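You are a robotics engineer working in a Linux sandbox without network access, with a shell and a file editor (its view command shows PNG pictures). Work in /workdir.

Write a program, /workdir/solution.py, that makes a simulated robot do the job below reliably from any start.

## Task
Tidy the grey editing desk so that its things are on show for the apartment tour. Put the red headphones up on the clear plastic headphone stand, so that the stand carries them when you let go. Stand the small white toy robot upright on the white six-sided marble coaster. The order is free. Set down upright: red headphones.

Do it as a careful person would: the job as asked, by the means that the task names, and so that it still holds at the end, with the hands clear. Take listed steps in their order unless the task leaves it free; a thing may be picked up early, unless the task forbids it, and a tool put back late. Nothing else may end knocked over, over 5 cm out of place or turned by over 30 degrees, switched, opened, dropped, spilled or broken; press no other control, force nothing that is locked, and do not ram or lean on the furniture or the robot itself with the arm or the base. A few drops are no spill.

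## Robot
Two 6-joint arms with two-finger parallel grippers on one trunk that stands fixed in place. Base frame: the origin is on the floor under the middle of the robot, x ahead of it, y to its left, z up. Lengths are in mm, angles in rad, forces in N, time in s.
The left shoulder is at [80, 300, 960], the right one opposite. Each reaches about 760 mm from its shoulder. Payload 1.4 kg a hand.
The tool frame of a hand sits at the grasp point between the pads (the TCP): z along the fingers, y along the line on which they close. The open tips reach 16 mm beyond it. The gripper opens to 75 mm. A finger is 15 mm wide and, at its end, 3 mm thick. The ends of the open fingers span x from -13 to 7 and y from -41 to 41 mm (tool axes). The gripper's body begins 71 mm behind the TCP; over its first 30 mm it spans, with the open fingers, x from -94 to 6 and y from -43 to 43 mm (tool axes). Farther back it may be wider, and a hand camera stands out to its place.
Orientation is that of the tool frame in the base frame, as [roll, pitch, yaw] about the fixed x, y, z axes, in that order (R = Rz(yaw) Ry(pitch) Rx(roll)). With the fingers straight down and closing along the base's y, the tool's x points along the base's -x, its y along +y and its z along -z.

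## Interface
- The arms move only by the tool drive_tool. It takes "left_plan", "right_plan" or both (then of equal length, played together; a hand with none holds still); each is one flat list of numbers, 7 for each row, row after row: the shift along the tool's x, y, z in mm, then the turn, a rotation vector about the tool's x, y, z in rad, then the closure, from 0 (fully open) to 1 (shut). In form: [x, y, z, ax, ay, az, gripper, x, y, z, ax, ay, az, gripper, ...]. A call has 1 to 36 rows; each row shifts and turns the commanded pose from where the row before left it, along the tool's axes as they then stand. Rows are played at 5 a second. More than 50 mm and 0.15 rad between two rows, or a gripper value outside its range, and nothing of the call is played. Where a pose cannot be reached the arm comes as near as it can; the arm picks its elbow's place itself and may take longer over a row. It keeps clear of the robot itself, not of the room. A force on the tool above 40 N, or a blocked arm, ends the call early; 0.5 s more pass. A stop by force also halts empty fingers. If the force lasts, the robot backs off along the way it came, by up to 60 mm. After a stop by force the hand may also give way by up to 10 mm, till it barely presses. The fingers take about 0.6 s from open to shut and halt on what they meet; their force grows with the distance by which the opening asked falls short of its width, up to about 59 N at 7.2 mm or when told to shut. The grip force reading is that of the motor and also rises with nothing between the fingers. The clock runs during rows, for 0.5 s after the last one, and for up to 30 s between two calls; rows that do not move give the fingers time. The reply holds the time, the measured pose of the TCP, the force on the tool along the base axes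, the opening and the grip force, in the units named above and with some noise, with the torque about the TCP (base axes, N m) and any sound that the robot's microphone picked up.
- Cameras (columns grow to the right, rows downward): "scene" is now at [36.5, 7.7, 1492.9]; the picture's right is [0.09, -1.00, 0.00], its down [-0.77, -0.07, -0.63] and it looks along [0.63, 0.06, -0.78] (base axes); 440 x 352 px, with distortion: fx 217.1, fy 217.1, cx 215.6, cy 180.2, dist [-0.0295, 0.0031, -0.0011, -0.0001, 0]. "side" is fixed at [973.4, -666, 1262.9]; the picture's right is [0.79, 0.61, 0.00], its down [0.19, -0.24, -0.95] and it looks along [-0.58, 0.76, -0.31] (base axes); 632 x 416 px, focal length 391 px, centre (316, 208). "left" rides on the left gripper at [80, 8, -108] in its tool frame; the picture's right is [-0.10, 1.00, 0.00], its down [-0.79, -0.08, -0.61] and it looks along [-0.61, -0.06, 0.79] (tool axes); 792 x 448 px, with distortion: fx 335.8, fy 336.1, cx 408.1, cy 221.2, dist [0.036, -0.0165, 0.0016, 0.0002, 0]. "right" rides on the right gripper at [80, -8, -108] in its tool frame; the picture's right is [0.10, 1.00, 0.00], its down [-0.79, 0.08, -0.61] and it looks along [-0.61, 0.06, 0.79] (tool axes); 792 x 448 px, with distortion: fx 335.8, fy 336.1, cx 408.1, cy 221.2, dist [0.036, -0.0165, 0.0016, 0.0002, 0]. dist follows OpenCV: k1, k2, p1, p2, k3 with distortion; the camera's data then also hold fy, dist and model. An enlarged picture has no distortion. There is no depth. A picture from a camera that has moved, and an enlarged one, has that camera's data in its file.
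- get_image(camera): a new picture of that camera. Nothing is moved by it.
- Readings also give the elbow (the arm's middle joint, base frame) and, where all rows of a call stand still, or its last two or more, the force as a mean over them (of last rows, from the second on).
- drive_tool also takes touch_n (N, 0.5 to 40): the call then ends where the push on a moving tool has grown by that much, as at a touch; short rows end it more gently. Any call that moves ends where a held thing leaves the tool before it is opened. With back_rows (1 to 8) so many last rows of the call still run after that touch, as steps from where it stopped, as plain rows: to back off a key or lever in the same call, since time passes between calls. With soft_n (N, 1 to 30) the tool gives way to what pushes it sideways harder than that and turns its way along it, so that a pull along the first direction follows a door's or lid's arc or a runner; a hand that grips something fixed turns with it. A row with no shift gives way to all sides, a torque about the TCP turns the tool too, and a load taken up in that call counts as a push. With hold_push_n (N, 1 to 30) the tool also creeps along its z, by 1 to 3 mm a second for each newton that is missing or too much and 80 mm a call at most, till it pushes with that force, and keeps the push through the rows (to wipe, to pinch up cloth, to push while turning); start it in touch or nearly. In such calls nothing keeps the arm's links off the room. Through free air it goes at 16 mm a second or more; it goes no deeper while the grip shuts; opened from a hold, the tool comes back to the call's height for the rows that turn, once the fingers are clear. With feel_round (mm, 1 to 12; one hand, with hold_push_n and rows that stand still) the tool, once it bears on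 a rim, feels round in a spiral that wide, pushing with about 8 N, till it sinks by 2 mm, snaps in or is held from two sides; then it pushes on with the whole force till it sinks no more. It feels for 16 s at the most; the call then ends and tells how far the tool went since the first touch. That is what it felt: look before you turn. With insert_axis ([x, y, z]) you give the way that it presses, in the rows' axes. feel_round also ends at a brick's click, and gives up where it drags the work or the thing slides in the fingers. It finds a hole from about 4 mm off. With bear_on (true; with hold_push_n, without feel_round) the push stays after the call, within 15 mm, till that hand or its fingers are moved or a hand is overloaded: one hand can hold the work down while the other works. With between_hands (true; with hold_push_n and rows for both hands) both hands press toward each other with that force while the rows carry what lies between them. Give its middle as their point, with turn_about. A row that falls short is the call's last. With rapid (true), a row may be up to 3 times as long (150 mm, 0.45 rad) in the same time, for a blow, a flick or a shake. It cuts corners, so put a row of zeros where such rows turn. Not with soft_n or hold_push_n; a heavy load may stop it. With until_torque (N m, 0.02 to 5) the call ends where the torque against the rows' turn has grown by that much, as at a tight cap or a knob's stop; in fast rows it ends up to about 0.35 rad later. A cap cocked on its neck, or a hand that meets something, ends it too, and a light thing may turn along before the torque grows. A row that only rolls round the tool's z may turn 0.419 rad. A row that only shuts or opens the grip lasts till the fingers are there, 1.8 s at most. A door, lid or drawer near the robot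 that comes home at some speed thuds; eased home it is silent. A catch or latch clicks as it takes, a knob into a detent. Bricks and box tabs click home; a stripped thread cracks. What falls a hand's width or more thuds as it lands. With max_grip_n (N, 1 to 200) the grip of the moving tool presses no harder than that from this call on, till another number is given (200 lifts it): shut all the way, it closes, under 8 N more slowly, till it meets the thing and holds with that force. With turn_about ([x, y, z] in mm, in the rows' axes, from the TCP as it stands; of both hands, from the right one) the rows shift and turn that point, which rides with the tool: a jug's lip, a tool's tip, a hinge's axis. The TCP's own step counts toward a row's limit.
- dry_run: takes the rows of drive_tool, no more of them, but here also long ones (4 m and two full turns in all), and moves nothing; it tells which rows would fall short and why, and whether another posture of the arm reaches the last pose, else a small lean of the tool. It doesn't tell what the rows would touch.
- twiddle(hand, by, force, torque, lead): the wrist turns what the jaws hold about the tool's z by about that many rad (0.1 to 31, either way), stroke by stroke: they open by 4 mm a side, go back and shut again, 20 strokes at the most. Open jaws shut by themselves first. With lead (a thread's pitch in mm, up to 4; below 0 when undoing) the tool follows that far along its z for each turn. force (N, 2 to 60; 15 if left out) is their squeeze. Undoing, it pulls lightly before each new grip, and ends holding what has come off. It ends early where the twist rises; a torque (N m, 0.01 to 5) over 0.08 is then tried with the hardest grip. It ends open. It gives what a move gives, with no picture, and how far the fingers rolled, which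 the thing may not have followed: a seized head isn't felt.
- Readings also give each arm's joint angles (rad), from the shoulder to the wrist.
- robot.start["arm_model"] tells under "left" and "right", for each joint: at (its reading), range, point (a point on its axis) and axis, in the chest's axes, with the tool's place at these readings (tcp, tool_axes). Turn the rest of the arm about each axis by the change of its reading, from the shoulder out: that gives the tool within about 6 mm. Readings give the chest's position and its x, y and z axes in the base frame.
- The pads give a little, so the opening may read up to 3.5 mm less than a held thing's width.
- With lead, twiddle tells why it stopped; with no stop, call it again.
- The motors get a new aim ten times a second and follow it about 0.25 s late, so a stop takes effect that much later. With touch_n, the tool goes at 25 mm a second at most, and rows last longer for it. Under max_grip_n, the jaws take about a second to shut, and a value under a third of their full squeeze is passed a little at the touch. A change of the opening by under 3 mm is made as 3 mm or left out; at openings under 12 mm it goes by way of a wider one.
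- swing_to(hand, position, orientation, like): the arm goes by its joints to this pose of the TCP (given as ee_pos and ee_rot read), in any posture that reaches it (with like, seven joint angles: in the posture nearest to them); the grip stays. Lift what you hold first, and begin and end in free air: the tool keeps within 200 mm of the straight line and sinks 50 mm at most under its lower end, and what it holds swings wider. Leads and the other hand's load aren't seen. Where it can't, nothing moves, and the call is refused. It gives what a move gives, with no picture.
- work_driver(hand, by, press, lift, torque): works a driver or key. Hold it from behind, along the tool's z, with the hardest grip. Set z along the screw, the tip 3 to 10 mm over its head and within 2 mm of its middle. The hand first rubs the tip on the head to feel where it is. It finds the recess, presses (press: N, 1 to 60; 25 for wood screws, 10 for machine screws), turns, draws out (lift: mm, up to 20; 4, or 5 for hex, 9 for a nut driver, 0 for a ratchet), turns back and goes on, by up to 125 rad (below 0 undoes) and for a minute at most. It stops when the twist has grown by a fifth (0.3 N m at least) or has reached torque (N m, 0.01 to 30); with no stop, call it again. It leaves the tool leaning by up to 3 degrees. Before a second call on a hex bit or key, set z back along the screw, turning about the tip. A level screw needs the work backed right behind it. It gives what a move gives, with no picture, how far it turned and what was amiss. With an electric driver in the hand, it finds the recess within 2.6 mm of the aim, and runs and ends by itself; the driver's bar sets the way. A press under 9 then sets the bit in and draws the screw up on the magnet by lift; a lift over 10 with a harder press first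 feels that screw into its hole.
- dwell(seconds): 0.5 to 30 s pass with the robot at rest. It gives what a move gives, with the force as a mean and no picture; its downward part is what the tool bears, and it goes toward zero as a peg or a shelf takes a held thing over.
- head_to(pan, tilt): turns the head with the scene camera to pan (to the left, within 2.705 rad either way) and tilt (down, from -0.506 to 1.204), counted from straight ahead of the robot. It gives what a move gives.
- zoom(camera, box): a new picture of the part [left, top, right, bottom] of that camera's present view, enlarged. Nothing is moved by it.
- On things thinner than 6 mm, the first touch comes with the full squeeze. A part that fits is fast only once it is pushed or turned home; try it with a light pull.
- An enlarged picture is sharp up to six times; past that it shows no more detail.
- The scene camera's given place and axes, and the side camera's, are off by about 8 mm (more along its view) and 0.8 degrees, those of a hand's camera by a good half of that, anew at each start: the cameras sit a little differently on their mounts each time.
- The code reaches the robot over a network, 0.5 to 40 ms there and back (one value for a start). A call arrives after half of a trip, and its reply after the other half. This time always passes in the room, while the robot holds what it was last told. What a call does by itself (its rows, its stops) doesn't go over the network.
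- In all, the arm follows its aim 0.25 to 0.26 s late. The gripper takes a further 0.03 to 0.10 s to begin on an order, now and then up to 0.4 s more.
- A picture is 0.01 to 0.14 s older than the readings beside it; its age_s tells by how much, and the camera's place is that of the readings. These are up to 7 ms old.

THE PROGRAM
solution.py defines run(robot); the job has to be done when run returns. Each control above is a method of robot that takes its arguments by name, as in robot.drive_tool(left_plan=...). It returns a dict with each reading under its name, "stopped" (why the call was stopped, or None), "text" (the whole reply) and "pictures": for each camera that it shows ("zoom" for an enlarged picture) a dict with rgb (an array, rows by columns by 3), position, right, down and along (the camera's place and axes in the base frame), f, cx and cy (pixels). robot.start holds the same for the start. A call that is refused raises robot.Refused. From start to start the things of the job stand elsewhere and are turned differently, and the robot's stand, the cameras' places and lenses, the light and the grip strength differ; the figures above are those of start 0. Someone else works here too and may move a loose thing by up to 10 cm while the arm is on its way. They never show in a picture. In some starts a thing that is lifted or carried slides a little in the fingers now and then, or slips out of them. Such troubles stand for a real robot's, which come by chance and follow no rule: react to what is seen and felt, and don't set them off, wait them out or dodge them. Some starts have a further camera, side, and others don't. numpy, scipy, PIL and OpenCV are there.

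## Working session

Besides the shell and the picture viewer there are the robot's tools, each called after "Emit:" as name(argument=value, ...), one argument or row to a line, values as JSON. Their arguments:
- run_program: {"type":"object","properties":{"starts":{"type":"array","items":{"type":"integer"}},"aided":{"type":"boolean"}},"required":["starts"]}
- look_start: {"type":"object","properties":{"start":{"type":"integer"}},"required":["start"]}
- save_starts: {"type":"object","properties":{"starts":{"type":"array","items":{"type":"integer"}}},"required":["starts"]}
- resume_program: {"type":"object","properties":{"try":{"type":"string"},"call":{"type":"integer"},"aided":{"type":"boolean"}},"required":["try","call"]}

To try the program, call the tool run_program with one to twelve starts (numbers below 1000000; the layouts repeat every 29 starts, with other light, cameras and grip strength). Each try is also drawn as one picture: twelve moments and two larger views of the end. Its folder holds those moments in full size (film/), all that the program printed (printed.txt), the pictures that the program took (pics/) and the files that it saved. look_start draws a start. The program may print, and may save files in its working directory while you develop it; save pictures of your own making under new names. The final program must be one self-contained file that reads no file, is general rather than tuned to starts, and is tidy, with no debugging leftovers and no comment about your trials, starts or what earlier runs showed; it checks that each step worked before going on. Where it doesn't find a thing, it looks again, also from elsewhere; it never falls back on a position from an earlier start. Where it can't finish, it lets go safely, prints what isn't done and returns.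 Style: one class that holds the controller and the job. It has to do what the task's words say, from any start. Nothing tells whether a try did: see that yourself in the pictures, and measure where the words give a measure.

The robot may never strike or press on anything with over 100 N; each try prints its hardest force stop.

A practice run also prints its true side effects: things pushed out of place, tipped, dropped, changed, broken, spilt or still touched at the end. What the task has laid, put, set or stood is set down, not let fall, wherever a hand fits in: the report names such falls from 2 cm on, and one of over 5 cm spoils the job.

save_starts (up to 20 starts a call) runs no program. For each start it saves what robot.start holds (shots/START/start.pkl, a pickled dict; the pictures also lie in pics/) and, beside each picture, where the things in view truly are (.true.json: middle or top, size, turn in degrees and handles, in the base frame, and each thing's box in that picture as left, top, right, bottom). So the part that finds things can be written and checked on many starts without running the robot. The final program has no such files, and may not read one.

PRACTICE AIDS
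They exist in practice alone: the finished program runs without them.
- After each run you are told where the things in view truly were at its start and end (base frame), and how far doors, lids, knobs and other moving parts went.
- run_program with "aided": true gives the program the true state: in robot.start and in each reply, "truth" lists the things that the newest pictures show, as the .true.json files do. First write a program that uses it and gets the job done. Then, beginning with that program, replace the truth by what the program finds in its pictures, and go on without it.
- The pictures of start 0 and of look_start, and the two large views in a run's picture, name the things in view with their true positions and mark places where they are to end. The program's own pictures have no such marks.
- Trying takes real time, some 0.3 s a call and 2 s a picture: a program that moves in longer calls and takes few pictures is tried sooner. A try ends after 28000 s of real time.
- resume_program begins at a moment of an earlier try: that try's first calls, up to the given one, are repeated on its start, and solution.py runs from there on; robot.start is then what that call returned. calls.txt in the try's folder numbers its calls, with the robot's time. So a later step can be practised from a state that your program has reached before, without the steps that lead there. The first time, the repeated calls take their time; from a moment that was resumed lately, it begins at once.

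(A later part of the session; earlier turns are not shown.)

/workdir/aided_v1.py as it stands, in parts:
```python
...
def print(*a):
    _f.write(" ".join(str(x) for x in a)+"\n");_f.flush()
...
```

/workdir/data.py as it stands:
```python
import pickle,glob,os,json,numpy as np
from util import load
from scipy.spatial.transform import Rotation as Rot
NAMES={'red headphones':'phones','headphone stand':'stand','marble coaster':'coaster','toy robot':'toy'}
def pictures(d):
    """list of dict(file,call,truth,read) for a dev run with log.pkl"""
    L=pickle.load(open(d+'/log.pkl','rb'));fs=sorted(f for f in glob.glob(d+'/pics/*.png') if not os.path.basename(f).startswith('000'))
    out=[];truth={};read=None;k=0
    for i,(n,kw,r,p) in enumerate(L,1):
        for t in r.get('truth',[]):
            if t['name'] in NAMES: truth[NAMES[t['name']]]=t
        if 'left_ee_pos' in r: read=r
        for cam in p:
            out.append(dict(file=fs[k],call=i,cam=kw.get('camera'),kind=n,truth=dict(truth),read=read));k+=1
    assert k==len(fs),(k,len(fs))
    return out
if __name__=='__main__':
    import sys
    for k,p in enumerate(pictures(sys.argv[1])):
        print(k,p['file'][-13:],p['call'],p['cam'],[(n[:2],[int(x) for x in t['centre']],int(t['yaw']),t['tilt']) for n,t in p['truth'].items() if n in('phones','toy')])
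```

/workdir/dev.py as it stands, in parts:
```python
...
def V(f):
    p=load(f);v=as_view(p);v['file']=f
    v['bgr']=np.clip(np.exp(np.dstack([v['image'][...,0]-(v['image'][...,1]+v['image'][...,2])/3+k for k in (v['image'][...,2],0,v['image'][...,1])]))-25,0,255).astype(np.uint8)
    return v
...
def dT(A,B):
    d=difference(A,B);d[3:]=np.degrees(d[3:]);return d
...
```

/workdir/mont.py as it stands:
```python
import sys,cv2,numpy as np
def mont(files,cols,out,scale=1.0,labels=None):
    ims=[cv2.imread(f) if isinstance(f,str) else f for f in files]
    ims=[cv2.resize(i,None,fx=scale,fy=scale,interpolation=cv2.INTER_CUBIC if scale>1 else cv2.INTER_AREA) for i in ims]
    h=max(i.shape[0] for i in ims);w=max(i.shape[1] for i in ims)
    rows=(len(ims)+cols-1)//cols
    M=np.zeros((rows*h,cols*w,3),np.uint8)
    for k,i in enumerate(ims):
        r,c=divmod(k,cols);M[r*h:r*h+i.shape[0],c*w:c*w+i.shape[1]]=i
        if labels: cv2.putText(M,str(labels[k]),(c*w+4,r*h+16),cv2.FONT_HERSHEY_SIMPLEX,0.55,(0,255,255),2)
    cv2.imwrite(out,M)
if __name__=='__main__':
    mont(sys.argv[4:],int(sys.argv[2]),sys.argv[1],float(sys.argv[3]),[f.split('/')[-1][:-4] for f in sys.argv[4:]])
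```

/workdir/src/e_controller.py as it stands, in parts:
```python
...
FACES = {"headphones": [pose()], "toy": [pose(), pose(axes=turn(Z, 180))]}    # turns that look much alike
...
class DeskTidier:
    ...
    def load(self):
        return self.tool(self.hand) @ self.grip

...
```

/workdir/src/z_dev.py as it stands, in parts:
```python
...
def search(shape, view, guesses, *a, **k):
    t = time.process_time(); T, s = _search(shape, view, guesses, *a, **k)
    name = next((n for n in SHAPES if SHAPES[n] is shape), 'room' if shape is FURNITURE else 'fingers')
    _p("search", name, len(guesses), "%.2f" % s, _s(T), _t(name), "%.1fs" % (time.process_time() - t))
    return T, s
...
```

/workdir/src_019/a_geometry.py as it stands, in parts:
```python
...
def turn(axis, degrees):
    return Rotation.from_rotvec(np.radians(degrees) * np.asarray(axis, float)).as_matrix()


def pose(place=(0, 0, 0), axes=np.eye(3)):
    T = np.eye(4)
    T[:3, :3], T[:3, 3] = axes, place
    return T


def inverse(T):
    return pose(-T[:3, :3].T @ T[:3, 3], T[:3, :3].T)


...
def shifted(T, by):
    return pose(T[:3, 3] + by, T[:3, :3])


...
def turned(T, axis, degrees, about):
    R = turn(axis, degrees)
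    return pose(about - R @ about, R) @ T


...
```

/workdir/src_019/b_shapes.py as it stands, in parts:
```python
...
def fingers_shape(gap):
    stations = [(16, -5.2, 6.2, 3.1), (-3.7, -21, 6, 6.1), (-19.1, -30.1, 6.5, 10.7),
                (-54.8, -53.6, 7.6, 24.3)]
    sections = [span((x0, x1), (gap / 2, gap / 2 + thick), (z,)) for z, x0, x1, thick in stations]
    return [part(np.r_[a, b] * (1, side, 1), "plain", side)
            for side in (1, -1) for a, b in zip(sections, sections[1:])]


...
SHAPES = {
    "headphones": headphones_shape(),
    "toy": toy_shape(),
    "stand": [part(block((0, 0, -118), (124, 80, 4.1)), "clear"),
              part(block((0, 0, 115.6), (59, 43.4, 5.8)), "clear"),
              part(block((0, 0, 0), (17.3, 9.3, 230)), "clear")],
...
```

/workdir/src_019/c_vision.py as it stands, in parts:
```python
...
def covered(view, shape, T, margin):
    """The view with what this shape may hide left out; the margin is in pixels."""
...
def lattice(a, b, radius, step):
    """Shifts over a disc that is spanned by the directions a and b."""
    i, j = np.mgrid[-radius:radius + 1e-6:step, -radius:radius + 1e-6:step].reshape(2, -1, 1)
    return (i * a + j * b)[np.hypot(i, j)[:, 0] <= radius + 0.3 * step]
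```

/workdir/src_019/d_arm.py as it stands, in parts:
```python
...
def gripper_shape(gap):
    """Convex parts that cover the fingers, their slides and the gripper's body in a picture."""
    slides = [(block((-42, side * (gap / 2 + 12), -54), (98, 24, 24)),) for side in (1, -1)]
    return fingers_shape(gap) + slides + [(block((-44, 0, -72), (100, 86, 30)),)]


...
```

Emit:
run_program(
  starts=[0,5,8,10,13,14,18,19,23,26],
  aided=true,
)

```text
start 0: the program ran to its end; ended at 176 s after 164 calls; force stops 0; side effects: none; picture: runs/023_start0/film.png
truly, at the start (base frame, mm): red headphones middle [425.0, 28.0, 794.0], turned 45.0 degrees; headphone stand middle [634.0, -265.0, 880.0], turned -151.0 degrees; toy robot middle [674.0, 172.0, 917.0], turned -93.0 degrees; marble coaster middle [695.0, -104.0, 765.0], turned 142.0 degrees; wide video plug middle [273.0, 416.0, 764.0], turned -148.0 degrees; left monitor middle [356.0, 580.0, 935.0], turned -26.0 degrees; memory stick middle [208.0, 530.0, 864.0], turned -41.0 degrees; left monitor screen middle [347.0, 563.0, 1080.0], turned to -0.0 degrees (shut -2.0, open 18.0); right desk drawer middle [560.0, -45.0, 683.0], slid to 0.0 (shut 0.0, open 180.0); right monitor middle [744.0, 192.0, 935.0], turned -66.0 degrees; right monitor screen middle [726.0, 186.0, 1080.0], turned to -0.0 degrees (shut -2.0, open 18.0); left white drawer middle [192.0, 637.0, 792.0], slid to 0.0 (shut 0.0, open 180.0); card reader middle [192.0, 656.0, 868.0], turned -57.0 degrees; plug adapter middle [122.0, 631.0, 863.0], turned -20.0 degrees; right white drawer middle [759.0, 70.0, 792.0], slid to 0.0 (shut 0.0, open 180.0)
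truly, at the end (base frame, mm): red headphones middle [636.0, -265.0, 904.0], turned 93.0 degrees; headphone stand middle [634.0, -265.0, 880.0], turned -151.0 degrees; toy robot middle [711.0, -109.0, 819.0], turned -121.0 degrees; marble coaster middle [695.0, -104.0, 765.0], turned 142.0 degrees; wide video plug middle [273.0, 416.0, 764.0], turned -148.0 degrees; left monitor screen middle [347.0, 563.0, 1080.0], turned to -0.0 degrees (shut -2.0, open 18.0); memory stick middle [208.0, 530.0, 864.0], turned -41.0 degrees; left monitor middle [356.0, 580.0, 935.0], turned -26.0 degrees; charging cable middle [580.0, 306.0, 763.0]; card reader middle [192.0, 656.0, 868.0], turned -57.0 degrees; left white drawer middle [192.0, 637.0, 792.0], slid to 0.0 (shut 0.0, open 180.0); right monitor screen middle [726.0, 186.0, 1080.0], turned to -0.1 degrees (shut -2.0, open 18.0); right desk drawer middle [560.0, -45.0, 683.0], slid to 0.0 (shut 0.0, open 180.0)
truly, parts that move: left monitor screen turns from -2 (shut) to 18 (open) degrees: -0 at the start, -0 to -0 on the way, -0 at the end; right desk drawer slides from 0 (shut) to 180 (open) mm: 0 at the start, 0 to 0 on the way, 0 at the end; right monitor screen turns from -2 (shut) to 18 (open) degrees: -0 at the start, -0.1 to -0 on the way, -0.1 at the end; left white drawer slides from 0 (shut) to 180 (open) mm: 0 at the start, 0 to 0 on the way, 0 at the end; right white drawer slides from 0 (shut) to 180 (open) mm: 0 at the start, 0 to 0 on the way, -0 at the end; left monitor power button slides from 0 (shut) to 2 (open) mm: -0 at the start, -0 to -0 on the way, -0 at the end; right monitor power button slides from 0 (shut) to 2 (open) mm: -0 at the start, -0 to -0 on the way, -0 at the end; printer print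 button slides from 0 (shut) to 2 (open) mm: -0 at the start, -0 to -0 on the way, -0 at the end
INJECTED at [345.6 392.2 881.4] -> [376.1 394.5 779. ] 86
Setback: the toy slipped out of the fingers.
Done: the headphones on the stand.
Done: the toy on the coaster.
calls 164 cpu 43

start 5: the program ran to its end; ended at 123 s after 122 calls; force stops 0; side effects: none; picture: runs/023_start5/film.png
truly, at the start (base frame, mm): red headphones middle [495.0, 28.0, 794.0], turned 45.0 degrees; headphone stand middle [792.0, -249.0, 880.0], turned 131.0 degrees; toy robot middle [745.0, 172.0, 917.0], turned -93.0 degrees; marble coaster middle [622.0, -130.0, 765.0], turned 119.0 degrees; wide video plug middle [344.0, 416.0, 764.0], turned -148.0 degrees; video cable middle [461.0, 434.0, 763.0]; charging cable middle [651.0, 306.0, 763.0]; left monitor middle [427.0, 580.0, 935.0], turned -26.0 degrees; left desk drawer middle [175.0, 411.0, 683.0], slid to 0.0 (shut 0.0, open 300.0); left monitor screen middle [418.0, 563.0, 1080.0], turned to -0.0 degrees (shut -2.0, open 18.0); left white drawer middle [263.0, 637.0, 792.0], slid to 0.0 (shut 0.0, open 180.0); card reader middle [263.0, 656.0, 868.0], turned -57.0 degrees; plug adapter middle [193.0, 631.0, 863.0], turned -20.0 degrees; right desk drawer middle [631.0, -45.0, 683.0], slid to 0.0 (shut 0.0, open 180.0); right monitor middle [815.0, 192.0, 935.0], turned -66.0 degrees
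truly, at the end (base frame, mm): red headphones middle [784.0, -249.0, 904.0], turned 80.0 degrees; headphone stand middle [792.0, -249.0, 880.0], turned 131.0 degrees; toy robot middle [623.0, -131.0, 819.0], turned -131.0 degrees; marble coaster middle [622.0, -130.0, 765.0], turned 119.0 degrees; wide video plug middle [344.0, 416.0, 764.0], turned -148.0 degrees; memory stick middle [279.0, 530.0, 864.0], turned -41.0 degrees; video cable middle [461.0, 434.0, 763.0]; left monitor screen middle [418.0, 563.0, 1080.0], turned to -0.0 degrees (shut -2.0, open 18.0); left monitor middle [427.0, 580.0, 935.0], turned -26.0 degrees; left desk drawer middle [175.0, 411.0, 683.0], slid to 0.0 (shut 0.0, open 300.0); plug adapter middle [193.0, 631.0, 863.0], turned -20.0 degrees; card reader middle [263.0, 656.0, 868.0], turned -57.0 degrees; left white drawer middle [263.0, 637.0, 792.0], slid to 0.0 (shut 0.0, open 180.0); charging cable middle [651.0, 306.0, 763.0]
truly, parts that move: left desk drawer slides from 0 (shut) to 300 (open) mm: 0 at the start, 0 to 0 on the way, 0 at the end; left monitor screen turns from -2 (shut) to 18 (open) degrees: -0 at the start, -0 to -0 on the way, -0 at the end; left white drawer slides from 0 (shut) to 180 (open) mm: 0 at the start, 0 to 0 on the way, 0 at the end; right desk drawer slides from 0 (shut) to 180 (open) mm: 0 at the start, 0 to 0 on the way, 0 at the end; left monitor power button slides from 0 (shut) to 2 (open) mm: -0 at the start, -0 to -0 on the way, -0 at the end; right white drawer slides from 0 (shut) to 180 (open) mm: 0 at the start, 0 to 0 on the way, 0 at the end; right monitor power button slides from 0 (shut) to 2 (open) mm: -0 at the start, -0 to -0 on the way, -0 at the end; printer print button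 slides from 0 (shut) to 2 (open) mm: -0 at the start, -0 to -0 on the way, -0 at the end
INJECTED at [345.9 392.8 870.9] -> [322.9 395.8 808. ] 0
Setback: the toy slipped out of the fingers.
Done: the headphones on the stand.
Done: the toy on the coaster.
calls 122 cpu 22

start 8: the program ran to its end; ended at 166 s after 162 calls; force stops 0; side effects: none; picture: runs/023_start8/film.png
truly, at the start (base frame, mm): red headphones middle [425.0, 28.0, 794.0], turned 45.0 degrees; headphone stand middle [643.0, -308.0, 880.0], turned -38.0 degrees; toy robot middle [674.0, 172.0, 917.0], turned -93.0 degrees; marble coaster middle [619.0, -76.0, 765.0], turned 152.0 degrees; wide video plug middle [273.0, 416.0, 764.0], turned -148.0 degrees; charging cable middle [580.0, 306.0, 763.0]; left monitor power button middle [562.0, 442.0, 936.0], slid to -0.0 (shut 0.0, open 2.0); left monitor middle [356.0, 580.0, 935.0], turned -26.0 degrees; memory stick middle [208.0, 530.0, 864.0], turned -41.0 degrees; left monitor screen middle [347.0, 563.0, 1080.0], turned to -0.0 degrees (shut -2.0, open 18.0); right monitor middle [744.0, 192.0, 935.0], turned -66.0 degrees; right desk drawer middle [560.0, -45.0, 683.0], slid to 0.0 (shut 0.0, open 180.0); right monitor screen middle [726.0, 186.0, 1080.0], turned to -0.0 degrees (shut -2.0, open 18.0); left white drawer middle [192.0, 637.0, 792.0], slid to 0.0 (shut 0.0, open 180.0); card reader middle [192.0, 656.0, 868.0], turned -57.0 degrees; plug adapter middle [122.0, 631.0, 863.0], turned -20.0 degrees
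truly, at the end (base frame, mm): red headphones middle [635.0, -308.0, 904.0], turned 89.0 degrees; headphone stand middle [643.0, -308.0, 880.0], turned -38.0 degrees; toy robot middle [623.0, -90.0, 819.0], turned -129.0 degrees; marble coaster middle [619.0, -76.0, 765.0], turned 152.0 degrees; wide video plug middle [273.0, 416.0, 764.0], turned -148.0 degrees; memory stick middle [208.0, 530.0, 864.0], turned -41.0 degrees; left monitor middle [356.0, 580.0, 935.0], turned -26.0 degrees; left monitor screen middle [347.0, 563.0, 1080.0], turned to -0.0 degrees (shut -2.0, open 18.0); charging cable middle [580.0, 306.0, 763.0]; card reader middle [192.0, 656.0, 868.0], turned -57.0 degrees; left white drawer middle [192.0, 637.0, 792.0], slid to 0.0 (shut 0.0, open 180.0); right desk drawer middle [560.0, -45.0, 683.0], slid to 0.0 (shut 0.0, open 180.0); right monitor screen middle [726.0, 186.0, 1080.0], turned to -0.1 degrees (shut -2.0, open 18.0)
truly, parts that move: left monitor power button slides from 0 (shut) to 2 (open) mm: -0 at the start, -0 to -0 on the way, -0 at the end; left monitor screen turns from -2 (shut) to 18 (open) degrees: -0 at the start, -0 to -0 on the way, -0 at the end; right desk drawer slides from 0 (shut) to 180 (open) mm: 0 at the start, 0 to 0 on the way, 0 at the end; right monitor screen turns from -2 (shut) to 18 (open) degrees: -0 at the start, -0.1 to -0 on the way, -0.1 at the end; left white drawer slides from 0 (shut) to 180 (open) mm: 0 at the start, 0 to 0 on the way, 0 at the end; right white drawer slides from 0 (shut) to 180 (open) mm: 0 at the start, 0 to 0 on the way, -0 at the end; right monitor power button slides from 0 (shut) to 2 (open) mm: -0 at the start, -0 to -0 on the way, -0 at the end; printer print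 button slides from 0 (shut) to 2 (open) mm: -0 at the start, -0 to -0 on the way, -0 at the end
INJECTED at [404.8 388.8 867.4] -> [343.8 337.4 779. ] 86
Setback: the toy slipped out of the fingers.
Setback: the left arm was stopped: out of reach.
Done: the headphones on the stand.
Done: the toy on the coaster.
calls 162 cpu 38

start 10: the program ran to its end; ended at 171 s after 160 calls; force stops 0; side effects: none; picture: runs/023_start10/film.png
truly, at the start (base frame, mm): red headphones middle [425.0, 28.0, 794.0], turned 45.0 degrees; headphone stand middle [740.0, -257.0, 880.0], turned -121.0 degrees; toy robot middle [674.0, 172.0, 917.0], turned -93.0 degrees; marble coaster middle [536.0, -134.0, 765.0], turned 176.0 degrees; power adapter middle [472.0, 348.0, 771.0], turned 125.0 degrees; video cable middle [390.0, 434.0, 763.0]; wide video plug middle [343.0, 432.0, 764.0], turned 144.0 degrees; wide video plug middle [273.0, 416.0, 764.0], turned -148.0 degrees; charging cable middle [580.0, 306.0, 763.0]; left monitor middle [356.0, 580.0, 935.0], turned -26.0 degrees; memory stick middle [208.0, 530.0, 864.0], turned -41.0 degrees; left monitor screen middle [347.0, 563.0, 1080.0], turned to -0.0 degrees (shut -2.0, open 18.0); right desk drawer middle [560.0, -45.0, 683.0], slid to 0.0 (shut 0.0, open 180.0); right monitor middle [744.0, 192.0, 935.0], turned -66.0 degrees; right monitor screen middle [726.0, 186.0, 1080.0], turned to -0.0 degrees (shut -2.0, open 18.0); left white drawer middle [192.0, 637.0, 792.0], slid to 0.0 (shut 0.0, open 180.0)
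truly, at the end (base frame, mm): red headphones middle [740.0, -257.0, 906.0], turned 74.0 degrees; headphone stand middle [740.0, -257.0, 880.0], turned -121.0 degrees; toy robot middle [534.0, -126.0, 819.0], turned -59.0 degrees; marble coaster middle [536.0, -134.0, 765.0], turned 176.0 degrees; wide video plug middle [343.0, 432.0, 764.0], turned 144.0 degrees; wide video plug middle [273.0, 416.0, 764.0], turned -148.0 degrees; video cable middle [390.0, 434.0, 763.0]; left monitor screen middle [347.0, 563.0, 1080.0], turned to -0.0 degrees (shut -2.0, open 18.0); power adapter middle [472.0, 348.0, 771.0], turned 125.0 degrees; memory stick middle [208.0, 530.0, 864.0], turned -41.0 degrees; left monitor middle [356.0, 580.0, 935.0], turned -26.0 degrees; charging cable middle [580.0, 306.0, 763.0]; card reader middle [192.0, 656.0, 868.0], turned -57.0 degrees; left white drawer middle [192.0, 637.0, 792.0], slid to 0.0 (shut 0.0, open 180.0); right monitor screen middle [726.0, 186.0, 1080.0], turned to -0.1 degrees (shut -2.0, open 18.0); right desk drawer middle [560.0, -45.0, 683.0], slid to 0.0 (shut 0.0, open 180.0)
truly, parts that move: left monitor screen turns from -2 (shut) to 18 (open) degrees: -0 at the start, -0 to -0 on the way, -0 at the end; right desk drawer slides from 0 (shut) to 180 (open) mm: 0 at the start, 0 to 0 on the way, 0 at the end; right monitor screen turns from -2 (shut) to 18 (open) degrees: -0 at the start, -0.1 to -0 on the way, -0.1 at the end; left white drawer slides from 0 (shut) to 180 (open) mm: 0 at the start, 0 to 0 on the way, 0 at the end; left monitor power button slides from 0 (shut) to 2 (open) mm: -0 at the start, -0 to -0 on the way, -0 at the end; right white drawer slides from 0 (shut) to 180 (open) mm: 0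 at the start, 0 to 0 on the way, -0 at the end; right monitor power button slides from 0 (shut) to 2 (open) mm: -0 at the start, -0 to -0 on the way, -0 at the end; printer print button slides from 0 (shut) to 2 (open) mm: -0 at the start, -0 to -0 on the way, -0 at the end
INJECTED at [348.1 392.6 880.3] -> [403.9 412.  779. ] 86
Setback: the toy slipped out of the fingers.
Done: the headphones on the stand.
Done: the toy on the coaster.
calls 160 cpu 41

start 13: the program ran to its end; ended at 126 s after 127 calls; force stops 0; side effects: none; picture: runs/023_start13/film.png
truly, at the start (base frame, mm): red headphones middle [425.0, 28.0, 794.0], turned 45.0 degrees; headphone stand middle [711.0, -250.0, 880.0], turned 104.0 degrees; toy robot middle [674.0, 172.0, 917.0], turned -93.0 degrees; marble coaster middle [624.0, -105.0, 765.0], turned 52.0 degrees; wide video plug middle [273.0, 416.0, 764.0], turned -148.0 degrees; left monitor middle [356.0, 580.0, 935.0], turned -26.0 degrees; memory stick middle [208.0, 530.0, 864.0], turned -41.0 degrees; left monitor screen middle [347.0, 563.0, 1080.0], turned to -0.0 degrees (shut -2.0, open 18.0); right desk drawer middle [560.0, -45.0, 683.0], slid to 0.0 (shut 0.0, open 180.0); right monitor middle [744.0, 192.0, 935.0], turned -66.0 degrees; left desk drawer middle [104.0, 411.0, 683.0], slid to 0.0 (shut 0.0, open 300.0); right monitor screen middle [726.0, 186.0, 1080.0], turned to -0.0 degrees (shut -2.0, open 18.0); left white drawer middle [192.0, 637.0, 792.0], slid to 0.0 (shut 0.0, open 180.0); card reader middle [192.0, 656.0, 868.0], turned -57.0 degrees; printer power button middle [794.0, -391.0, 777.0], slid to -0.0 (shut 0.0, open 2.0); right white drawer middle [759.0,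 70.0, 792.0], slid to 0.0 (shut 0.0, open 180.0)
truly, at the end (base frame, mm): red headphones middle [713.0, -253.0, 906.0], turned 77.0 degrees; headphone stand middle [711.0, -250.0, 880.0], turned 104.0 degrees; toy robot middle [637.0, -119.0, 819.0], turned -143.0 degrees; marble coaster middle [624.0, -105.0, 765.0], turned 52.0 degrees; wide video plug middle [273.0, 416.0, 764.0], turned -148.0 degrees; left monitor screen middle [347.0, 563.0, 1080.0], turned to -0.0 degrees (shut -2.0, open 18.0); memory stick middle [208.0, 530.0, 864.0], turned -41.0 degrees; left monitor middle [356.0, 580.0, 935.0], turned -26.0 degrees; charging cable middle [580.0, 306.0, 763.0]; card reader middle [192.0, 656.0, 868.0], turned -57.0 degrees; left desk drawer middle [104.0, 411.0, 683.0], slid to 0.0 (shut 0.0, open 300.0); left white drawer middle [192.0, 637.0, 792.0], slid to 0.0 (shut 0.0, open 180.0); right monitor screen middle [726.0, 186.0, 1080.0], turned to -0.1 degrees (shut -2.0, open 18.0); right desk drawer middle [560.0, -45.0, 683.0], slid to 0.0 (shut 0.0, open 180.0)
truly, parts that move: left monitor screen turns from -2 (shut) to 18 (open) degrees: -0 at the start, -0 to -0 on the way, -0 at the end; right desk drawer slides from 0 (shut) to 180 (open) mm: 0 at the start, 0 to 0 on the way, 0 at the end; left desk drawer slides from 0 (shut) to 300 (open) mm: 0 at the start, 0 to 0 on the way, 0 at the end; right monitor screen turns from -2 (shut) to 18 (open) degrees: -0 at the start, -0.1 to -0 on the way, -0.1 at the end; left white drawer slides from 0 (shut) to 180 (open) mm: 0 at the start, 0 to 0 on the way, 0 at the end; printer power button slides from 0 (shut) to 2 (open) mm: -0 at the start, -0 to -0 on the way, -0 at the end; right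 white drawer slides from 0 (shut) to 180 (open) mm: 0 at the start, 0 to 0 on the way, 0 at the end; left monitor power button slides from 0 (shut) to 2 (open) mm: -0 at the start, -0 to -0 on the way, -0 at the end
INJECTED at [350.4 534.6 957.9] -> [191.2 321.6 779. ] 86
Setback: the toy slipped out of the fingers.
Done: the headphones on the stand.
Done: the toy on the coaster.
calls 127 cpu 28

start 14: the program ran to its end; ended at 205 s after 186 calls; force stops 1, the hardest at 45 N; side effects: none; picture: runs/023_start14/film.png
truly, at the start (base frame, mm): red headphones middle [425.0, 28.0, 794.0], turned 45.0 degrees; headphone stand middle [618.0, -242.0, 880.0], turned -24.0 degrees; toy robot middle [674.0, 172.0, 917.0], turned -93.0 degrees; marble coaster middle [673.0, -92.0, 765.0], turned -12.0 degrees; power adapter middle [472.0, 348.0, 771.0], turned 125.0 degrees; video cable middle [390.0, 434.0, 763.0]; wide video plug middle [273.0, 416.0, 764.0], turned -148.0 degrees; left monitor middle [356.0, 580.0, 935.0], turned -26.0 degrees; memory stick middle [208.0, 530.0, 864.0], turned -41.0 degrees; left monitor screen middle [347.0, 563.0, 1080.0], turned to -0.0 degrees (shut -2.0, open 18.0); right desk drawer middle [560.0, -45.0, 683.0], slid to 0.0 (shut 0.0, open 180.0); right monitor middle [744.0, 192.0, 935.0], turned -66.0 degrees; right monitor screen middle [726.0, 186.0, 1080.0], turned to -0.0 degrees (shut -2.0, open 18.0); left white drawer middle [192.0, 637.0, 792.0], slid to 0.0 (shut 0.0, open 180.0); card reader middle [192.0, 656.0, 868.0], turned -57.0 degrees; printer power button middle [794.0, -391.0, 777.0], slid to -0.0 (shut 0.0, open 2.0)
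truly, at the end (base frame, mm): red headphones middle [617.0, -241.0, 904.0], turned 91.0 degrees; headphone stand middle [618.0, -242.0, 880.0], turned -24.0 degrees; toy robot middle [666.0, -96.0, 819.0], turned -143.0 degrees; marble coaster middle [673.0, -92.0, 765.0], turned -12.0 degrees; wide video plug middle [273.0, 416.0, 764.0], turned -148.0 degrees; video cable middle [390.0, 434.0, 763.0]; power adapter middle [472.0, 348.0, 771.0], turned 125.0 degrees; left monitor screen middle [347.0, 563.0, 1080.0], turned to -0.0 degrees (shut -2.0, open 18.0); memory stick middle [208.0, 530.0, 864.0], turned -41.0 degrees; left monitor middle [356.0, 580.0, 935.0], turned -26.0 degrees; charging cable middle [580.0, 306.0, 763.0]; card reader middle [192.0, 656.0, 868.0], turned -57.0 degrees; left white drawer middle [192.0, 637.0, 792.0], slid to 0.0 (shut 0.0, open 180.0); right monitor screen middle [726.0, 186.0, 1080.0], turned to -0.1 degrees (shut -2.0, open 18.0); right desk drawer middle [560.0, -45.0, 683.0], slid to 0.0 (shut 0.0, open 180.0); right monitor middle [744.0, 192.0, 935.0], turned -66.0 degrees
truly, parts that move: left monitor screen turns from -2 (shut) to 18 (open) degrees: -0 at the start, -0 to -0 on the way, -0 at the end; right desk drawer slides from 0 (shut) to 180 (open) mm: 0 at the start, 0 to 0 on the way, 0 at the end; right monitor screen turns from -2 (shut) to 18 (open) degrees: -0 at the start, -0.1 to -0 on the way, -0.1 at the end; left white drawer slides from 0 (shut) to 180 (open) mm: 0 at the start, 0 to 0 on the way, 0 at the end; printer power button slides from 0 (shut) to 2 (open) mm: -0 at the start, -0 to -0 on the way, -0 at the end; left monitor power button slides from 0 (shut) to 2 (open) mm: -0 at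 the start, -0 to -0 on the way, -0 at the end; right white drawer slides from 0 (shut) to 180 (open) mm: 0 at the start, 0 to 0 on the way, -0 at the end; right monitor power button slides from 0 (shut) to 2 (open) mm: -0 at the start, -0 to -0 on the way, -0 at the end
INJECTED at [349.1 393.2 912. ] -> [389.7 343.8 779. ] 86
Setback: the toy slipped out of the fingers.
Setback: the left arm was stopped: stopped in row 4 (left hand): the force on the tool passed its limit at 45 N (the readings are from after the stop); the commanded pose is now the measured one.
Done: the headphones on the stand.
Done: the toy on the coaster.
calls 186 cpu 48

start 18: the program ran to its end; ended at 228 s after 196 calls; force stops 0; side effects: none; picture: runs/023_start18/film.png
truly, at the start (base frame, mm): red headphones middle [425.0, 28.0, 794.0], turned 45.0 degrees; headphone stand middle [692.0, -216.0, 880.0], turned -22.0 degrees; toy robot middle [674.0, 172.0, 917.0], turned -93.0 degrees; marble coaster middle [588.0, -102.0, 765.0], turned -127.0 degrees; wide video plug middle [273.0, 416.0, 764.0], turned -148.0 degrees; left monitor middle [356.0, 580.0, 935.0], turned -26.0 degrees; memory stick middle [208.0, 530.0, 864.0], turned -41.0 degrees; left monitor screen middle [347.0, 563.0, 1080.0], turned to -0.0 degrees (shut -2.0, open 18.0); right desk drawer middle [560.0, -45.0, 683.0], slid to 0.0 (shut 0.0, open 180.0); right monitor middle [744.0, 192.0, 935.0], turned -66.0 degrees; right monitor screen middle [726.0, 186.0, 1080.0], turned to -0.0 degrees (shut -2.0, open 18.0); left white drawer middle [192.0, 637.0, 792.0], slid to 0.0 (shut 0.0, open 180.0); card reader middle [192.0, 656.0, 868.0], turned -57.0 degrees; right white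 drawer middle [759.0, 70.0, 792.0], slid to 0.0 (shut 0.0, open 180.0)
truly, at the end (base frame, mm): red headphones middle [694.0, -219.0, 904.0], turned 90.0 degrees; headphone stand middle [692.0, -216.0, 880.0], turned -22.0 degrees; toy robot middle [584.0, -90.0, 819.0], turned -72.0 degrees; marble coaster middle [589.0, -103.0, 765.0], turned -127.0 degrees; wide video plug middle [273.0, 416.0, 764.0], turned -148.0 degrees; video cable middle [390.0, 434.0, 763.0]; left monitor screen middle [347.0, 563.0, 1080.0], turned to -0.0 degrees (shut -2.0, open 18.0); memory stick middle [208.0, 530.0, 864.0], turned -41.0 degrees; left monitor middle [356.0, 580.0, 935.0], turned -26.0 degrees; charging cable middle [580.0, 306.0, 763.0]; card reader middle [192.0, 656.0, 868.0], turned -57.0 degrees; left white drawer middle [192.0, 637.0, 792.0], slid to 0.0 (shut 0.0, open 180.0); right monitor screen middle [726.0, 186.0, 1080.0], turned to -0.1 degrees (shut -2.0, open 18.0); right desk drawer middle [560.0, -45.0, 683.0], slid to 0.0 (shut 0.0, open 180.0)
truly, parts that move: left monitor screen turns from -2 (shut) to 18 (open) degrees: -0 at the start, -0 to -0 on the way, -0 at the end; right desk drawer slides from 0 (shut) to 180 (open) mm: 0 at the start, 0 to 0 on the way, 0 at the end; right monitor screen turns from -2 (shut) to 18 (open) degrees: -0 at the start, -0.1 to -0 on the way, -0.1 at the end; left white drawer slides from 0 (shut) to 180 (open) mm: 0 at the start, 0 to 0 on the way, 0 at the end; right white drawer slides from 0 (shut) to 180 (open) mm: 0 at the start, 0 to 0 on the way, 0 at the end; left monitor power button slides from 0 (shut) to 2 (open) mm: -0 at the start, -0 to -0 on the way, -0 at the end; right monitor power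 button slides from 0 (shut) to 2 (open) mm: -0 at the start, -0 to -0 on the way, -0 at the end; printer print button slides from 0 (shut) to 2 (open) mm: -0 at the start, -0 to -0 on the way, -0 at the end
INJECTED at [345.8 430.2 960. ] -> [386.3 295.3 780. ] 88
Setback: the toy slipped out of the fingers.
Setback: the toy slipped out of the fingers.
Done: the headphones on the stand.
Done: the toy on the coaster.
calls 196 cpu 67

start 19: the program ran to its end; ended at 123 s after 121 calls; force stops 0; side effects: none; picture: runs/023_start19/film.png
truly, at the start (base frame, mm): red headphones middle [460.0, -7.0, 794.0], turned 45.0 degrees; headphone stand middle [757.0, -323.0, 880.0], turned 64.0 degrees; toy robot middle [709.0, 136.0, 917.0], turned -93.0 degrees; marble coaster middle [694.0, -150.0, 765.0], turned 177.0 degrees; wide video plug middle [308.0, 380.0, 764.0], turned -148.0 degrees; left monitor middle [392.0, 544.0, 935.0], turned -26.0 degrees; charging cable middle [616.0, 270.0, 763.0]; left monitor screen middle [383.0, 528.0, 1080.0], turned to -0.0 degrees (shut -2.0, open 18.0); left desk drawer middle [139.0, 376.0, 683.0], slid to 0.0 (shut 0.0, open 300.0); left white drawer middle [228.0, 601.0, 792.0], slid to 0.0 (shut 0.0, open 180.0); right desk drawer middle [595.0, -80.0, 683.0], slid to 0.0 (shut 0.0, open 180.0); card reader middle [228.0, 621.0, 868.0], turned -57.0 degrees; plug adapter middle [157.0, 595.0, 863.0], turned -20.0 degrees; right monitor middle [779.0, 157.0, 935.0], turned -66.0 degrees; right monitor screen middle [762.0, 150.0, 1080.0], turned to -0.0 degrees (shut -2.0, open 18.0)
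truly, at the end (base frame, mm): red headphones middle [758.0, -325.0, 905.0], turned 86.0 degrees; headphone stand middle [757.0, -323.0, 880.0], turned 64.0 degrees; toy robot middle [701.0, -151.0, 819.0], turned -71.0 degrees; marble coaster middle [694.0, -150.0, 765.0], turned 177.0 degrees; memory stick middle [244.0, 495.0, 864.0], turned -41.0 degrees; wide video plug middle [308.0, 380.0, 764.0], turned -148.0 degrees; left monitor screen middle [383.0, 528.0, 1080.0], turned to -0.0 degrees (shut -2.0, open 18.0); left monitor middle [392.0, 544.0, 935.0], turned -26.0 degrees; card reader middle [228.0, 621.0, 868.0], turned -57.0 degrees; left white drawer middle [228.0, 601.0, 792.0], slid to 0.0 (shut 0.0, open 180.0); left desk drawer middle [139.0, 376.0, 683.0], slid to 0.0 (shut 0.0, open 300.0); charging cable middle [616.0, 270.0, 763.0]; right desk drawer middle [595.0, -80.0, 683.0], slid to 0.0 (shut 0.0, open 180.0)
truly, parts that move: left monitor screen turns from -2 (shut) to 18 (open) degrees: -0 at the start, -0 to -0 on the way, -0 at the end; left desk drawer slides from 0 (shut) to 300 (open) mm: 0 at the start, 0 to 0 on the way, 0 at the end; left white drawer slides from 0 (shut) to 180 (open) mm: 0 at the start, 0 to 0 on the way, 0 at the end; right desk drawer slides from 0 (shut) to 180 (open) mm: 0 at the start, 0 to 0 on the way, 0 at the end; right monitor screen turns from -2 (shut) to 18 (open) degrees: -0 at the start, -0.1 to -0 on the way, -0.1 at the end; left monitor power button slides from 0 (shut) to 2 (open) mm: -0 at the start, -0 to -0 on the way, -0 at the end; right white drawer slides from 0 (shut) to 180 (open) mm: 0 at the start, 0 to 0 on the way, 0 at the end; right monitor power button slides from 0 (shut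) to 2 (open) mm: -0 at the start, -0 to -0 on the way, -0 at the end
INJECTED at [345.7 391.4 914.1] -> [344.7 376.6 808. ] 0
Setback: the toy slipped out of the fingers.
Done: the headphones on the stand.
Done: the toy on the coaster.
calls 121 cpu 26

start 23: the program ran to its end; ended at 150 s after 140 calls; force stops 0; side effects: none; picture: runs/023_start23/film.png
truly, at the start (base frame, mm): red headphones middle [460.0, 63.0, 794.0], turned 45.0 degrees; headphone stand middle [720.0, -284.0, 880.0], turned 45.0 degrees; toy robot middle [709.0, 207.0, 917.0], turned -93.0 degrees; marble coaster middle [676.0, -27.0, 765.0], turned 159.0 degrees; video cable middle [426.0, 469.0, 763.0]; wide video plug middle [308.0, 451.0, 764.0], turned -148.0 degrees; memory stick middle [244.0, 565.0, 864.0], turned -41.0 degrees; left monitor middle [392.0, 615.0, 935.0], turned -26.0 degrees; left monitor screen middle [383.0, 599.0, 1080.0], turned to -0.0 degrees (shut -2.0, open 18.0); left desk drawer middle [139.0, 447.0, 683.0], slid to 0.0 (shut 0.0, open 300.0); right monitor middle [779.0, 228.0, 935.0], turned -66.0 degrees; right desk drawer middle [595.0, -9.0, 683.0], slid to 0.0 (shut 0.0, open 180.0); right monitor screen middle [762.0, 221.0, 1080.0], turned to -0.0 degrees (shut -2.0, open 18.0); left white drawer middle [228.0, 672.0, 792.0], slid to 0.0 (shut 0.0, open 180.0); card reader middle [228.0, 692.0, 868.0], turned -57.0 degrees; plug adapter middle [157.0, 666.0, 863.0], turned -20.0 degrees
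truly, at the end (base frame, mm): red headphones middle [720.0, -283.0, 905.0], turned 83.0 degrees; headphone stand middle [720.0, -284.0, 880.0], turned 45.0 degrees; toy robot middle [711.0, 208.0, 917.0], turned -95.0 degrees; marble coaster middle [676.0, -27.0, 765.0], turned 159.0 degrees; wide video plug middle [308.0, 451.0, 764.0], turned -148.0 degrees; video cable middle [426.0, 469.0, 763.0]; memory stick middle [244.0, 565.0, 864.0], turned -41.0 degrees; left monitor screen middle [383.0, 599.0, 1080.0], turned to -0.0 degrees (shut -2.0, open 18.0); left monitor middle [392.0, 615.0, 935.0], turned -26.0 degrees; charging cable middle [616.0, 341.0, 763.0]; left desk drawer middle [139.0, 447.0, 683.0], slid to 0.0 (shut 0.0, open 300.0); card reader middle [228.0, 692.0, 868.0], turned -57.0 degrees; left white drawer middle [228.0, 672.0, 792.0], slid to 0.0 (shut 0.0, open 180.0)
truly, parts that move: left monitor screen turns from -2 (shut) to 18 (open) degrees: -0 at the start, -0 to -0 on the way, -0 at the end; left desk drawer slides from 0 (shut) to 300 (open) mm: 0 at the start, 0 to 0 on the way, 0 at the end; right desk drawer slides from 0 (shut) to 180 (open) mm: 0 at the start, 0 to 0 on the way, 0 at the end; right monitor screen turns from -2 (shut) to 18 (open) degrees: -0 at the start, -0 to -0 on the way, -0 at the end; left white drawer slides from 0 (shut) to 180 (open) mm: 0 at the start, 0 to 0 on the way, 0 at the end; left monitor power button slides from 0 (shut) to 2 (open) mm: -0 at the start, -0 to -0 on the way, -0 at the end; right white drawer slides from 0 (shut) to 180 (open) mm: 0 at the start, 0 to 0 on the way, 0 at the end; right monitor power button slides from 0 (shut) to 2 (open) mm: -0 at the start, -0 to -0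 on the way, -0 at the end
Setback: the hand's camera misses the toy.
Setback: the hand's camera misses the toy.
Setback: the hand's camera misses the toy.
Setback: the hand's camera misses the toy.
Setback: the hand's camera misses the toy.
Setback: the hand's camera misses the toy.
Setback: the hand's camera misses the toy.
Setback: the hand's camera misses the toy.
Setback: the hand's camera misses the toy.
Done: the headphones on the stand.
Not done: the toy on the coaster.
calls 140 cpu 49

start 26: the program ran to its end; ended at 174 s after 171 calls; force stops 0; side effects: none; picture: runs/023_start26/film.png
truly, at the start (base frame, mm): red headphones middle [425.0, 28.0, 794.0], turned 45.0 degrees; headphone stand middle [664.0, -298.0, 880.0], turned 111.0 degrees; toy robot middle [674.0, 172.0, 917.0], turned -93.0 degrees; marble coaster middle [594.0, -147.0, 765.0], turned 35.0 degrees; wide video plug middle [273.0, 416.0, 764.0], turned -148.0 degrees; left monitor middle [356.0, 580.0, 935.0], turned -26.0 degrees; memory stick middle [208.0, 530.0, 864.0], turned -41.0 degrees; left monitor screen middle [347.0, 563.0, 1080.0], turned to -0.0 degrees (shut -2.0, open 18.0); right desk drawer middle [560.0, -45.0, 683.0], slid to 0.0 (shut 0.0, open 180.0); right monitor middle [744.0, 192.0, 935.0], turned -66.0 degrees; right monitor screen middle [726.0, 186.0, 1080.0], turned to -0.0 degrees (shut -2.0, open 18.0); left white drawer middle [192.0, 637.0, 792.0], slid to 0.0 (shut 0.0, open 180.0); card reader middle [192.0, 656.0, 868.0], turned -57.0 degrees; plug adapter middle [122.0, 631.0, 863.0], turned -20.0 degrees; right white drawer middle [759.0, 70.0, 792.0], slid to 0.0 (shut 0.0, open 180.0)
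truly, at the end (base frame, mm): red headphones middle [664.0, -297.0, 904.0], turned 79.0 degrees; headphone stand middle [664.0, -298.0, 880.0], turned 111.0 degrees; toy robot middle [592.0, -146.0, 819.0], turned -71.0 degrees; marble coaster middle [594.0, -147.0, 765.0], turned 35.0 degrees; wide video plug middle [273.0, 416.0, 764.0], turned -148.0 degrees; left monitor screen middle [347.0, 563.0, 1080.0], turned to -0.0 degrees (shut -2.0, open 18.0); memory stick middle [208.0, 530.0, 864.0], turned -41.0 degrees; left monitor middle [356.0, 580.0, 935.0], turned -26.0 degrees; charging cable middle [580.0, 306.0, 763.0]; card reader middle [192.0, 656.0, 868.0], turned -57.0 degrees; left white drawer middle [192.0, 637.0, 792.0], slid to 0.0 (shut 0.0, open 180.0); plug adapter middle [122.0, 631.0, 863.0], turned -20.0 degrees; right monitor screen middle [726.0, 186.0, 1080.0], turned to -0.1 degrees (shut -2.0, open 18.0); right desk drawer middle [560.0, -45.0, 683.0], slid to 0.0 (shut 0.0, open 180.0); right monitor middle [744.0, 192.0, 935.0], turned -66.0 degrees
truly, parts that move: left monitor screen turns from -2 (shut) to 18 (open) degrees: -0 at the start, -0 to -0 on the way, -0 at the end; right desk drawer slides from 0 (shut) to 180 (open) mm: 0 at the start, 0 to 0 on the way, 0 at the end; right monitor screen turns from -2 (shut) to 18 (open) degrees: -0 at the start, -0.1 to -0 on the way, -0.1 at the end; left white drawer slides from 0 (shut) to 180 (open) mm: 0 at the start, 0 to 0 on the way, 0 at the end; right white drawer slides from 0 (shut) to 180 (open) mm: 0 at the start, 0 to 0 on the way, -0 at the end; left monitor power button slides from 0 (shut) to 2 (open) mm: -0 at the start, -0 to -0 on the way, -0 at the end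; right monitor power button slides from 0 (shut) to 2 (open) mm: -0 at the start, -0 to -0 on the way, -0 at the end; printer print button slides from 0 (shut) to 2 (open) mm: -0 at the start, -0 to -0 on the way, -0 at the end
INJECTED at [344.7 391.3 895.1] -> [358.7 389.9 779. ] 86
Setback: the toy slipped out of the fingers.
Done: the headphones on the stand.
Done: the toy on the coaster.
calls 171 cpu 40
```

```bash
cd /workdir; grep -E 'toy|sight|bias' runs/023_start23/dev.txt | grep -v -E 'confirm|locate|is_on_base|survey|plan' | sed -n '1,34p' | sed 's/  */ /g; s/\[ /[/g' | cut -c1-170; ls runs/023_start23/pics/*left.png | head -8
```

```text
 11 search toy 72 0.78 [746.6 207.3 917. ] yaw -95 tilt 0.8 TRUE [709. 207. 917.] yaw -93 tilt 0 0.7s
 12 search toy 24 0.78 [747. 207.6 916.6] yaw -92 tilt 1.3 TRUE [709. 207. 917.] yaw -93 tilt 0 0.2s
 12 -> True toy [746.9 207.7 916.6] yaw -92 tilt 1.3 TRUE [709. 207. 917.] yaw -93 tilt 0
 14 sight right headphones 54 54
 15 -> [496.7 62.6 795. ] yaw 47 tilt 101.0 bias [37.9 2.5 2.3] lean [-1.5 -1.9 0. ] mount 0.72
 16 sight right headphones 15 15
 17 -> [496.7 62.6 795. ] yaw 46 tilt 101.0 bias [36.5 5. 1.8] lean [-1.4 -2.2 -0. ] mount 0.72
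 18 sight right headphones 12 10
 19 -> [496.7 62.6 795. ] yaw 46 tilt 101.0 bias [37.5 5.1 2.3] lean [-1.1 -2.2 -0. ] mount 0.72
 55 search toy 24 0.78 [746.9 207.6 916.7] yaw -92 tilt 1.3 TRUE [709. 207. 917.] yaw -93 tilt 0 0.2s
 55 -> True toy [746.9 207.7 916.7] yaw -92 tilt 1.3 TRUE [709. 207. 917.] yaw -93 tilt 0
 59 search toy 24 0.78 [746.9 207.6 916.6] yaw -92 tilt 1.3 TRUE [709. 207. 917.] yaw -93 tilt 0 0.2s
 59 -> True toy [746.9 207.7 916.6] yaw -92 tilt 1.4 TRUE [709. 207. 917.] yaw -93 tilt 0
 59 pick toy left 53
 61 sight left toy 54 54
 62 search toy 50 0.37 [790.2 208.3 941.3] yaw 98 tilt 3.4 TRUE [709. 207. 917.] yaw -93 tilt 0 0.5s
 62 XX sight the hand's camera misses the toy
 62 XX pick the hand's camera misses the toy
 67 search toy 24 0.78 [746.9 207.6 916.7] yaw -92 tilt 1.3 TRUE [709. 207. 917.] yaw -93 tilt 0 0.2s
 67 -> True toy [746.9 207.7 916.6] yaw -92 tilt 1.3 TRUE [709. 207. 917.] yaw -93 tilt 0
 67 pick toy left 53
 69 sight left toy 54 54
 70 search toy 50 0.32 [704.6 211.1 936. ] yaw -85 tilt 3.8 TRUE [709. 207. 917.] yaw -93 tilt 0 0.5s
 70 XX sight the hand's camera misses the toy
 70 XX pick the hand's camera misses the toy
 75 search toy 24 0.78 [746.9 207.6 916.7] yaw -92 tilt 1.3 TRUE [709. 207. 917.] yaw -93 tilt 0 0.2s
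 75 -> True toy [746.8 207.6 916.7] yaw -92 tilt 1.3 TRUE [709. 207. 917.] yaw -93 tilt 0
 75 pick toy left 53
 77 sight left toy 54 54
 78 search toy 50 0.40 [741.7 207.7 937.8] yaw 85 tilt 1.4 TRUE [709. 207. 917.] yaw -93 tilt 0 0.5s
 78 XX sight the hand's camera misses the toy
 78 XX pick the hand's camera misses the toy
 83 search toy 24 0.78 [746.9 207.6 916.7] yaw -92 tilt 1.3 TRUE [709. 207. 917.] yaw -93 tilt 0 0.2s
 83 -> True toy [746.8 207.6 916.7] yaw -92 tilt 1.3 TRUE [709. 207. 917.] yaw -93 tilt 0
runs/023_start23/pics/000_left.png
runs/023_start23/pics/072_left.png
runs/023_start23/pics/081_left.png
runs/023_start23/pics/091_left.png
runs/023_start23/pics/105_left.png
runs/023_start23/pics/114_left.png
runs/023_start23/pics/123_left.png
runs/023_start23/pics/137_left.png
```

```bash
cd /workdir; awk '$1>=59 && $1<=62' runs/023_start23/dev.txt | sed 's/  */ /g; s/\[ /[/g' | cut -c1-170 | tail -9; grep -E 'search room|search (stand|coaster|headphones) (54|18|180) ' runs/023_start23/dev.txt | head -5| sed 's/  */ /g; s/\[ /[/g' | cut -c1-170; python mont.py v/a.png 2 0.7 runs/023_start23/pics/072_left.png runs/023_start23/pics/091_left.png
```

```text
 60 drive left 12 t=63 [610.8 214.9 974.9] F [-5.8, 1.5, -0.4] gap 75.0 
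 61 sight left toy 54 54
 62 search fingers 4 0.70 [-3.3 -1.2 -0.4] yaw 0 tilt 0.2 0.1s
 62 search toy 50 0.37 [790.2 208.3 941.3] yaw 98 tilt 3.4 TRUE [709. 207. 917.] yaw -93 tilt 0 0.5s
 62 XX sight the hand's camera misses the toy
 62 XX pick the hand's camera misses the toy
 62 survey toy
 62 clear_hands
 62 travel left
 4 search room 25 0.72 [73.5 31.5 -8.8] yaw -45 tilt 0.7 1.1s
 5 search stand 54 0.87 [754.8 -283.5 880.6] yaw 45 tilt 1.0 TRUE [720. -284. 880.] yaw 45 tilt 0 0.6s
 7 search coaster 18 0.95 [711.6 -25.9 766.1] yaw 38 tilt 0.9 TRUE [676. -27. 765.] yaw 159 tilt 0 0.3s
 9 search headphones 180 0.72 [496.5 62.3 794. ] yaw 44 tilt 101.6 TRUE [460. 63. 794.] yaw 45 tilt 101 1.7s
 27 search stand 18 0.65 [754.5 -283.7 880.3] yaw 44 tilt 0.5 TRUE [720. -284. 880.] yaw 45 tilt 0 0.1s
```

View /workdir/v/a.png

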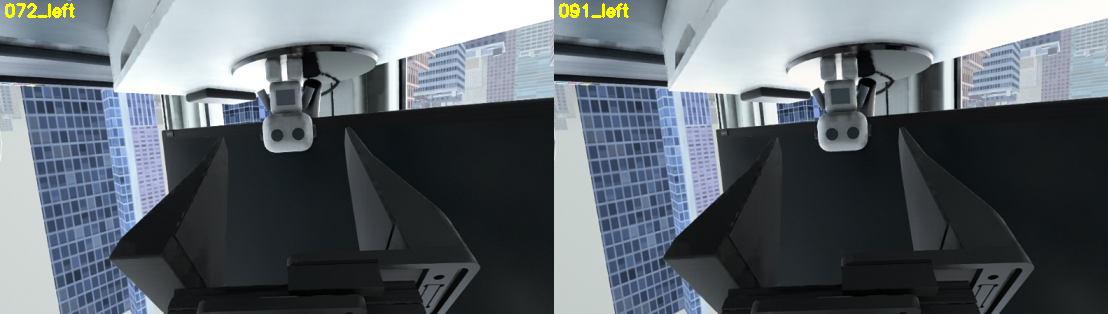

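```bash
cd /workdir; cat > t22.py <<'P'
from dev import *
L=pickle.load(open('runs/023_start23/log.pkl','rb'))
r=L[59][2];print(r['left_ee_pos'],np.degrees(r['left_ee_rot']))
read=pose(r['left_ee_pos'],Rotation.from_euler('xyz',r['left_ee_rot']).as_matrix())
v=V('runs/023_start23/pics/072_left.png');given=inverse(read)@v['camera']
upper=dict(v,camera=given,open=v['open']*(np.arange(len(v['open']))<320)[:,None])
f,s=search(fingers_shape(75),upper,[(pose(z*Z),lattice(X,Y,12,1.5)) for z in(-6,-2,2,6)],(4,4,4,.5,.5,.5),3);print(dT(f,pose()),s)
tool=shifted(read,(610.8,214.9,974.9)-read[:3,3]);print('bias',tool[:3,3]-read[:3,3])
v['camera']=tool@inverse(f)@given;v=covered(v,gripper_shape(75),tool,5)
known=pose((746.9,207.6,916.6),turn(Z,-92))
for hs in((-15,-7,0,7,15),range(-42,43,7)):
    g=[(shifted(turned(known@face,Z,yaw,known[:3,3]),z*Z),lattice(X,Y,54,3)) for face in FACES['toy'] for yaw in(-14,-7,0,7,14) for z in hs]
    t=time.time();T,s=search(SHAPES['toy'],v,g,(15,15,15,4,4,6),3,10);print(dT(T,known),s,time.time()-t)
P
export OMP_NUM_THREADS=1 OPENBLAS_NUM_THREADS=1; python t22.py
cat > st5.py <<'P'
import glob,re,numpy as np
for name in('toy','headphones'):
  R=[]
  for d in sorted(glob.glob('runs/01[0-9]_*')+glob.glob('runs/02[23]_*')):
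    try:L=open(d+'/dev.txt').read().split('\n')
    except: continue
    known=None
    for i,l in enumerate(L):
        m=re.search(r'-> True %s \[(.*?)\]'%name,l)
        if m:known=np.array(m[1].split(),float)
        if re.search(r'sight \w+ %s 54'%name,l):
            for k in L[i+1:i+4]:
                m=re.search(r'search %s \d+ ([\d.]+) \[(.*?)\]'%name,k)
                if m and known is not None:R.append((*(np.array(m[2].split(),float)-known),float(m[1])))
            break
  R=np.array(R);ok=R[R[:,3]>.5];print(name,len(R),len(ok));print(np.percentile(ok,[0,2,10,50,90,98,100],axis=0).round(2).T)
P
python st5.py
```

```text
[573.3, 209.8, 972.6] [180.   63.3 177.6]
[-3.3 -1.2 -0.4 -0.2 -0.2  0.2] 0.6996589152352751
bias [37.5  5.1  2.3]
[  42.9   -0.8   24.4   -2.4   -4.8 -179. ] 0.3703308545417263 0.6557834148406982
[-2.2 -0.5 30.5  1.2 -3.8 -2.8] 0.7981075310190554 1.1074342727661133
toy 28 27
[[ -6.4   -6.04  -4.38  -0.4    3.6    8.6    8.6 ]
 [-15.   -13.6  -11.24  -5.9    2.24   6.08   7.9 ]
 [-16.9  -15.24  -6.64   6.7   20.24  23.5   26.  ]
 [  0.67   0.68   0.71   0.75   0.79   0.8    0.81]]
headphones 36 36
[[-43.   -32.43 -18.1   -2.4   17.95  23.02  23.3 ]
 [-25.5  -20.11 -14.8    3.7   26.65  33.7   33.7 ]
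 [ -9.5   -9.22  -6.4   -0.45   3.     3.66   4.5 ]
 [  0.6    0.61   0.62   0.66   0.68   0.69   0.69]]
```

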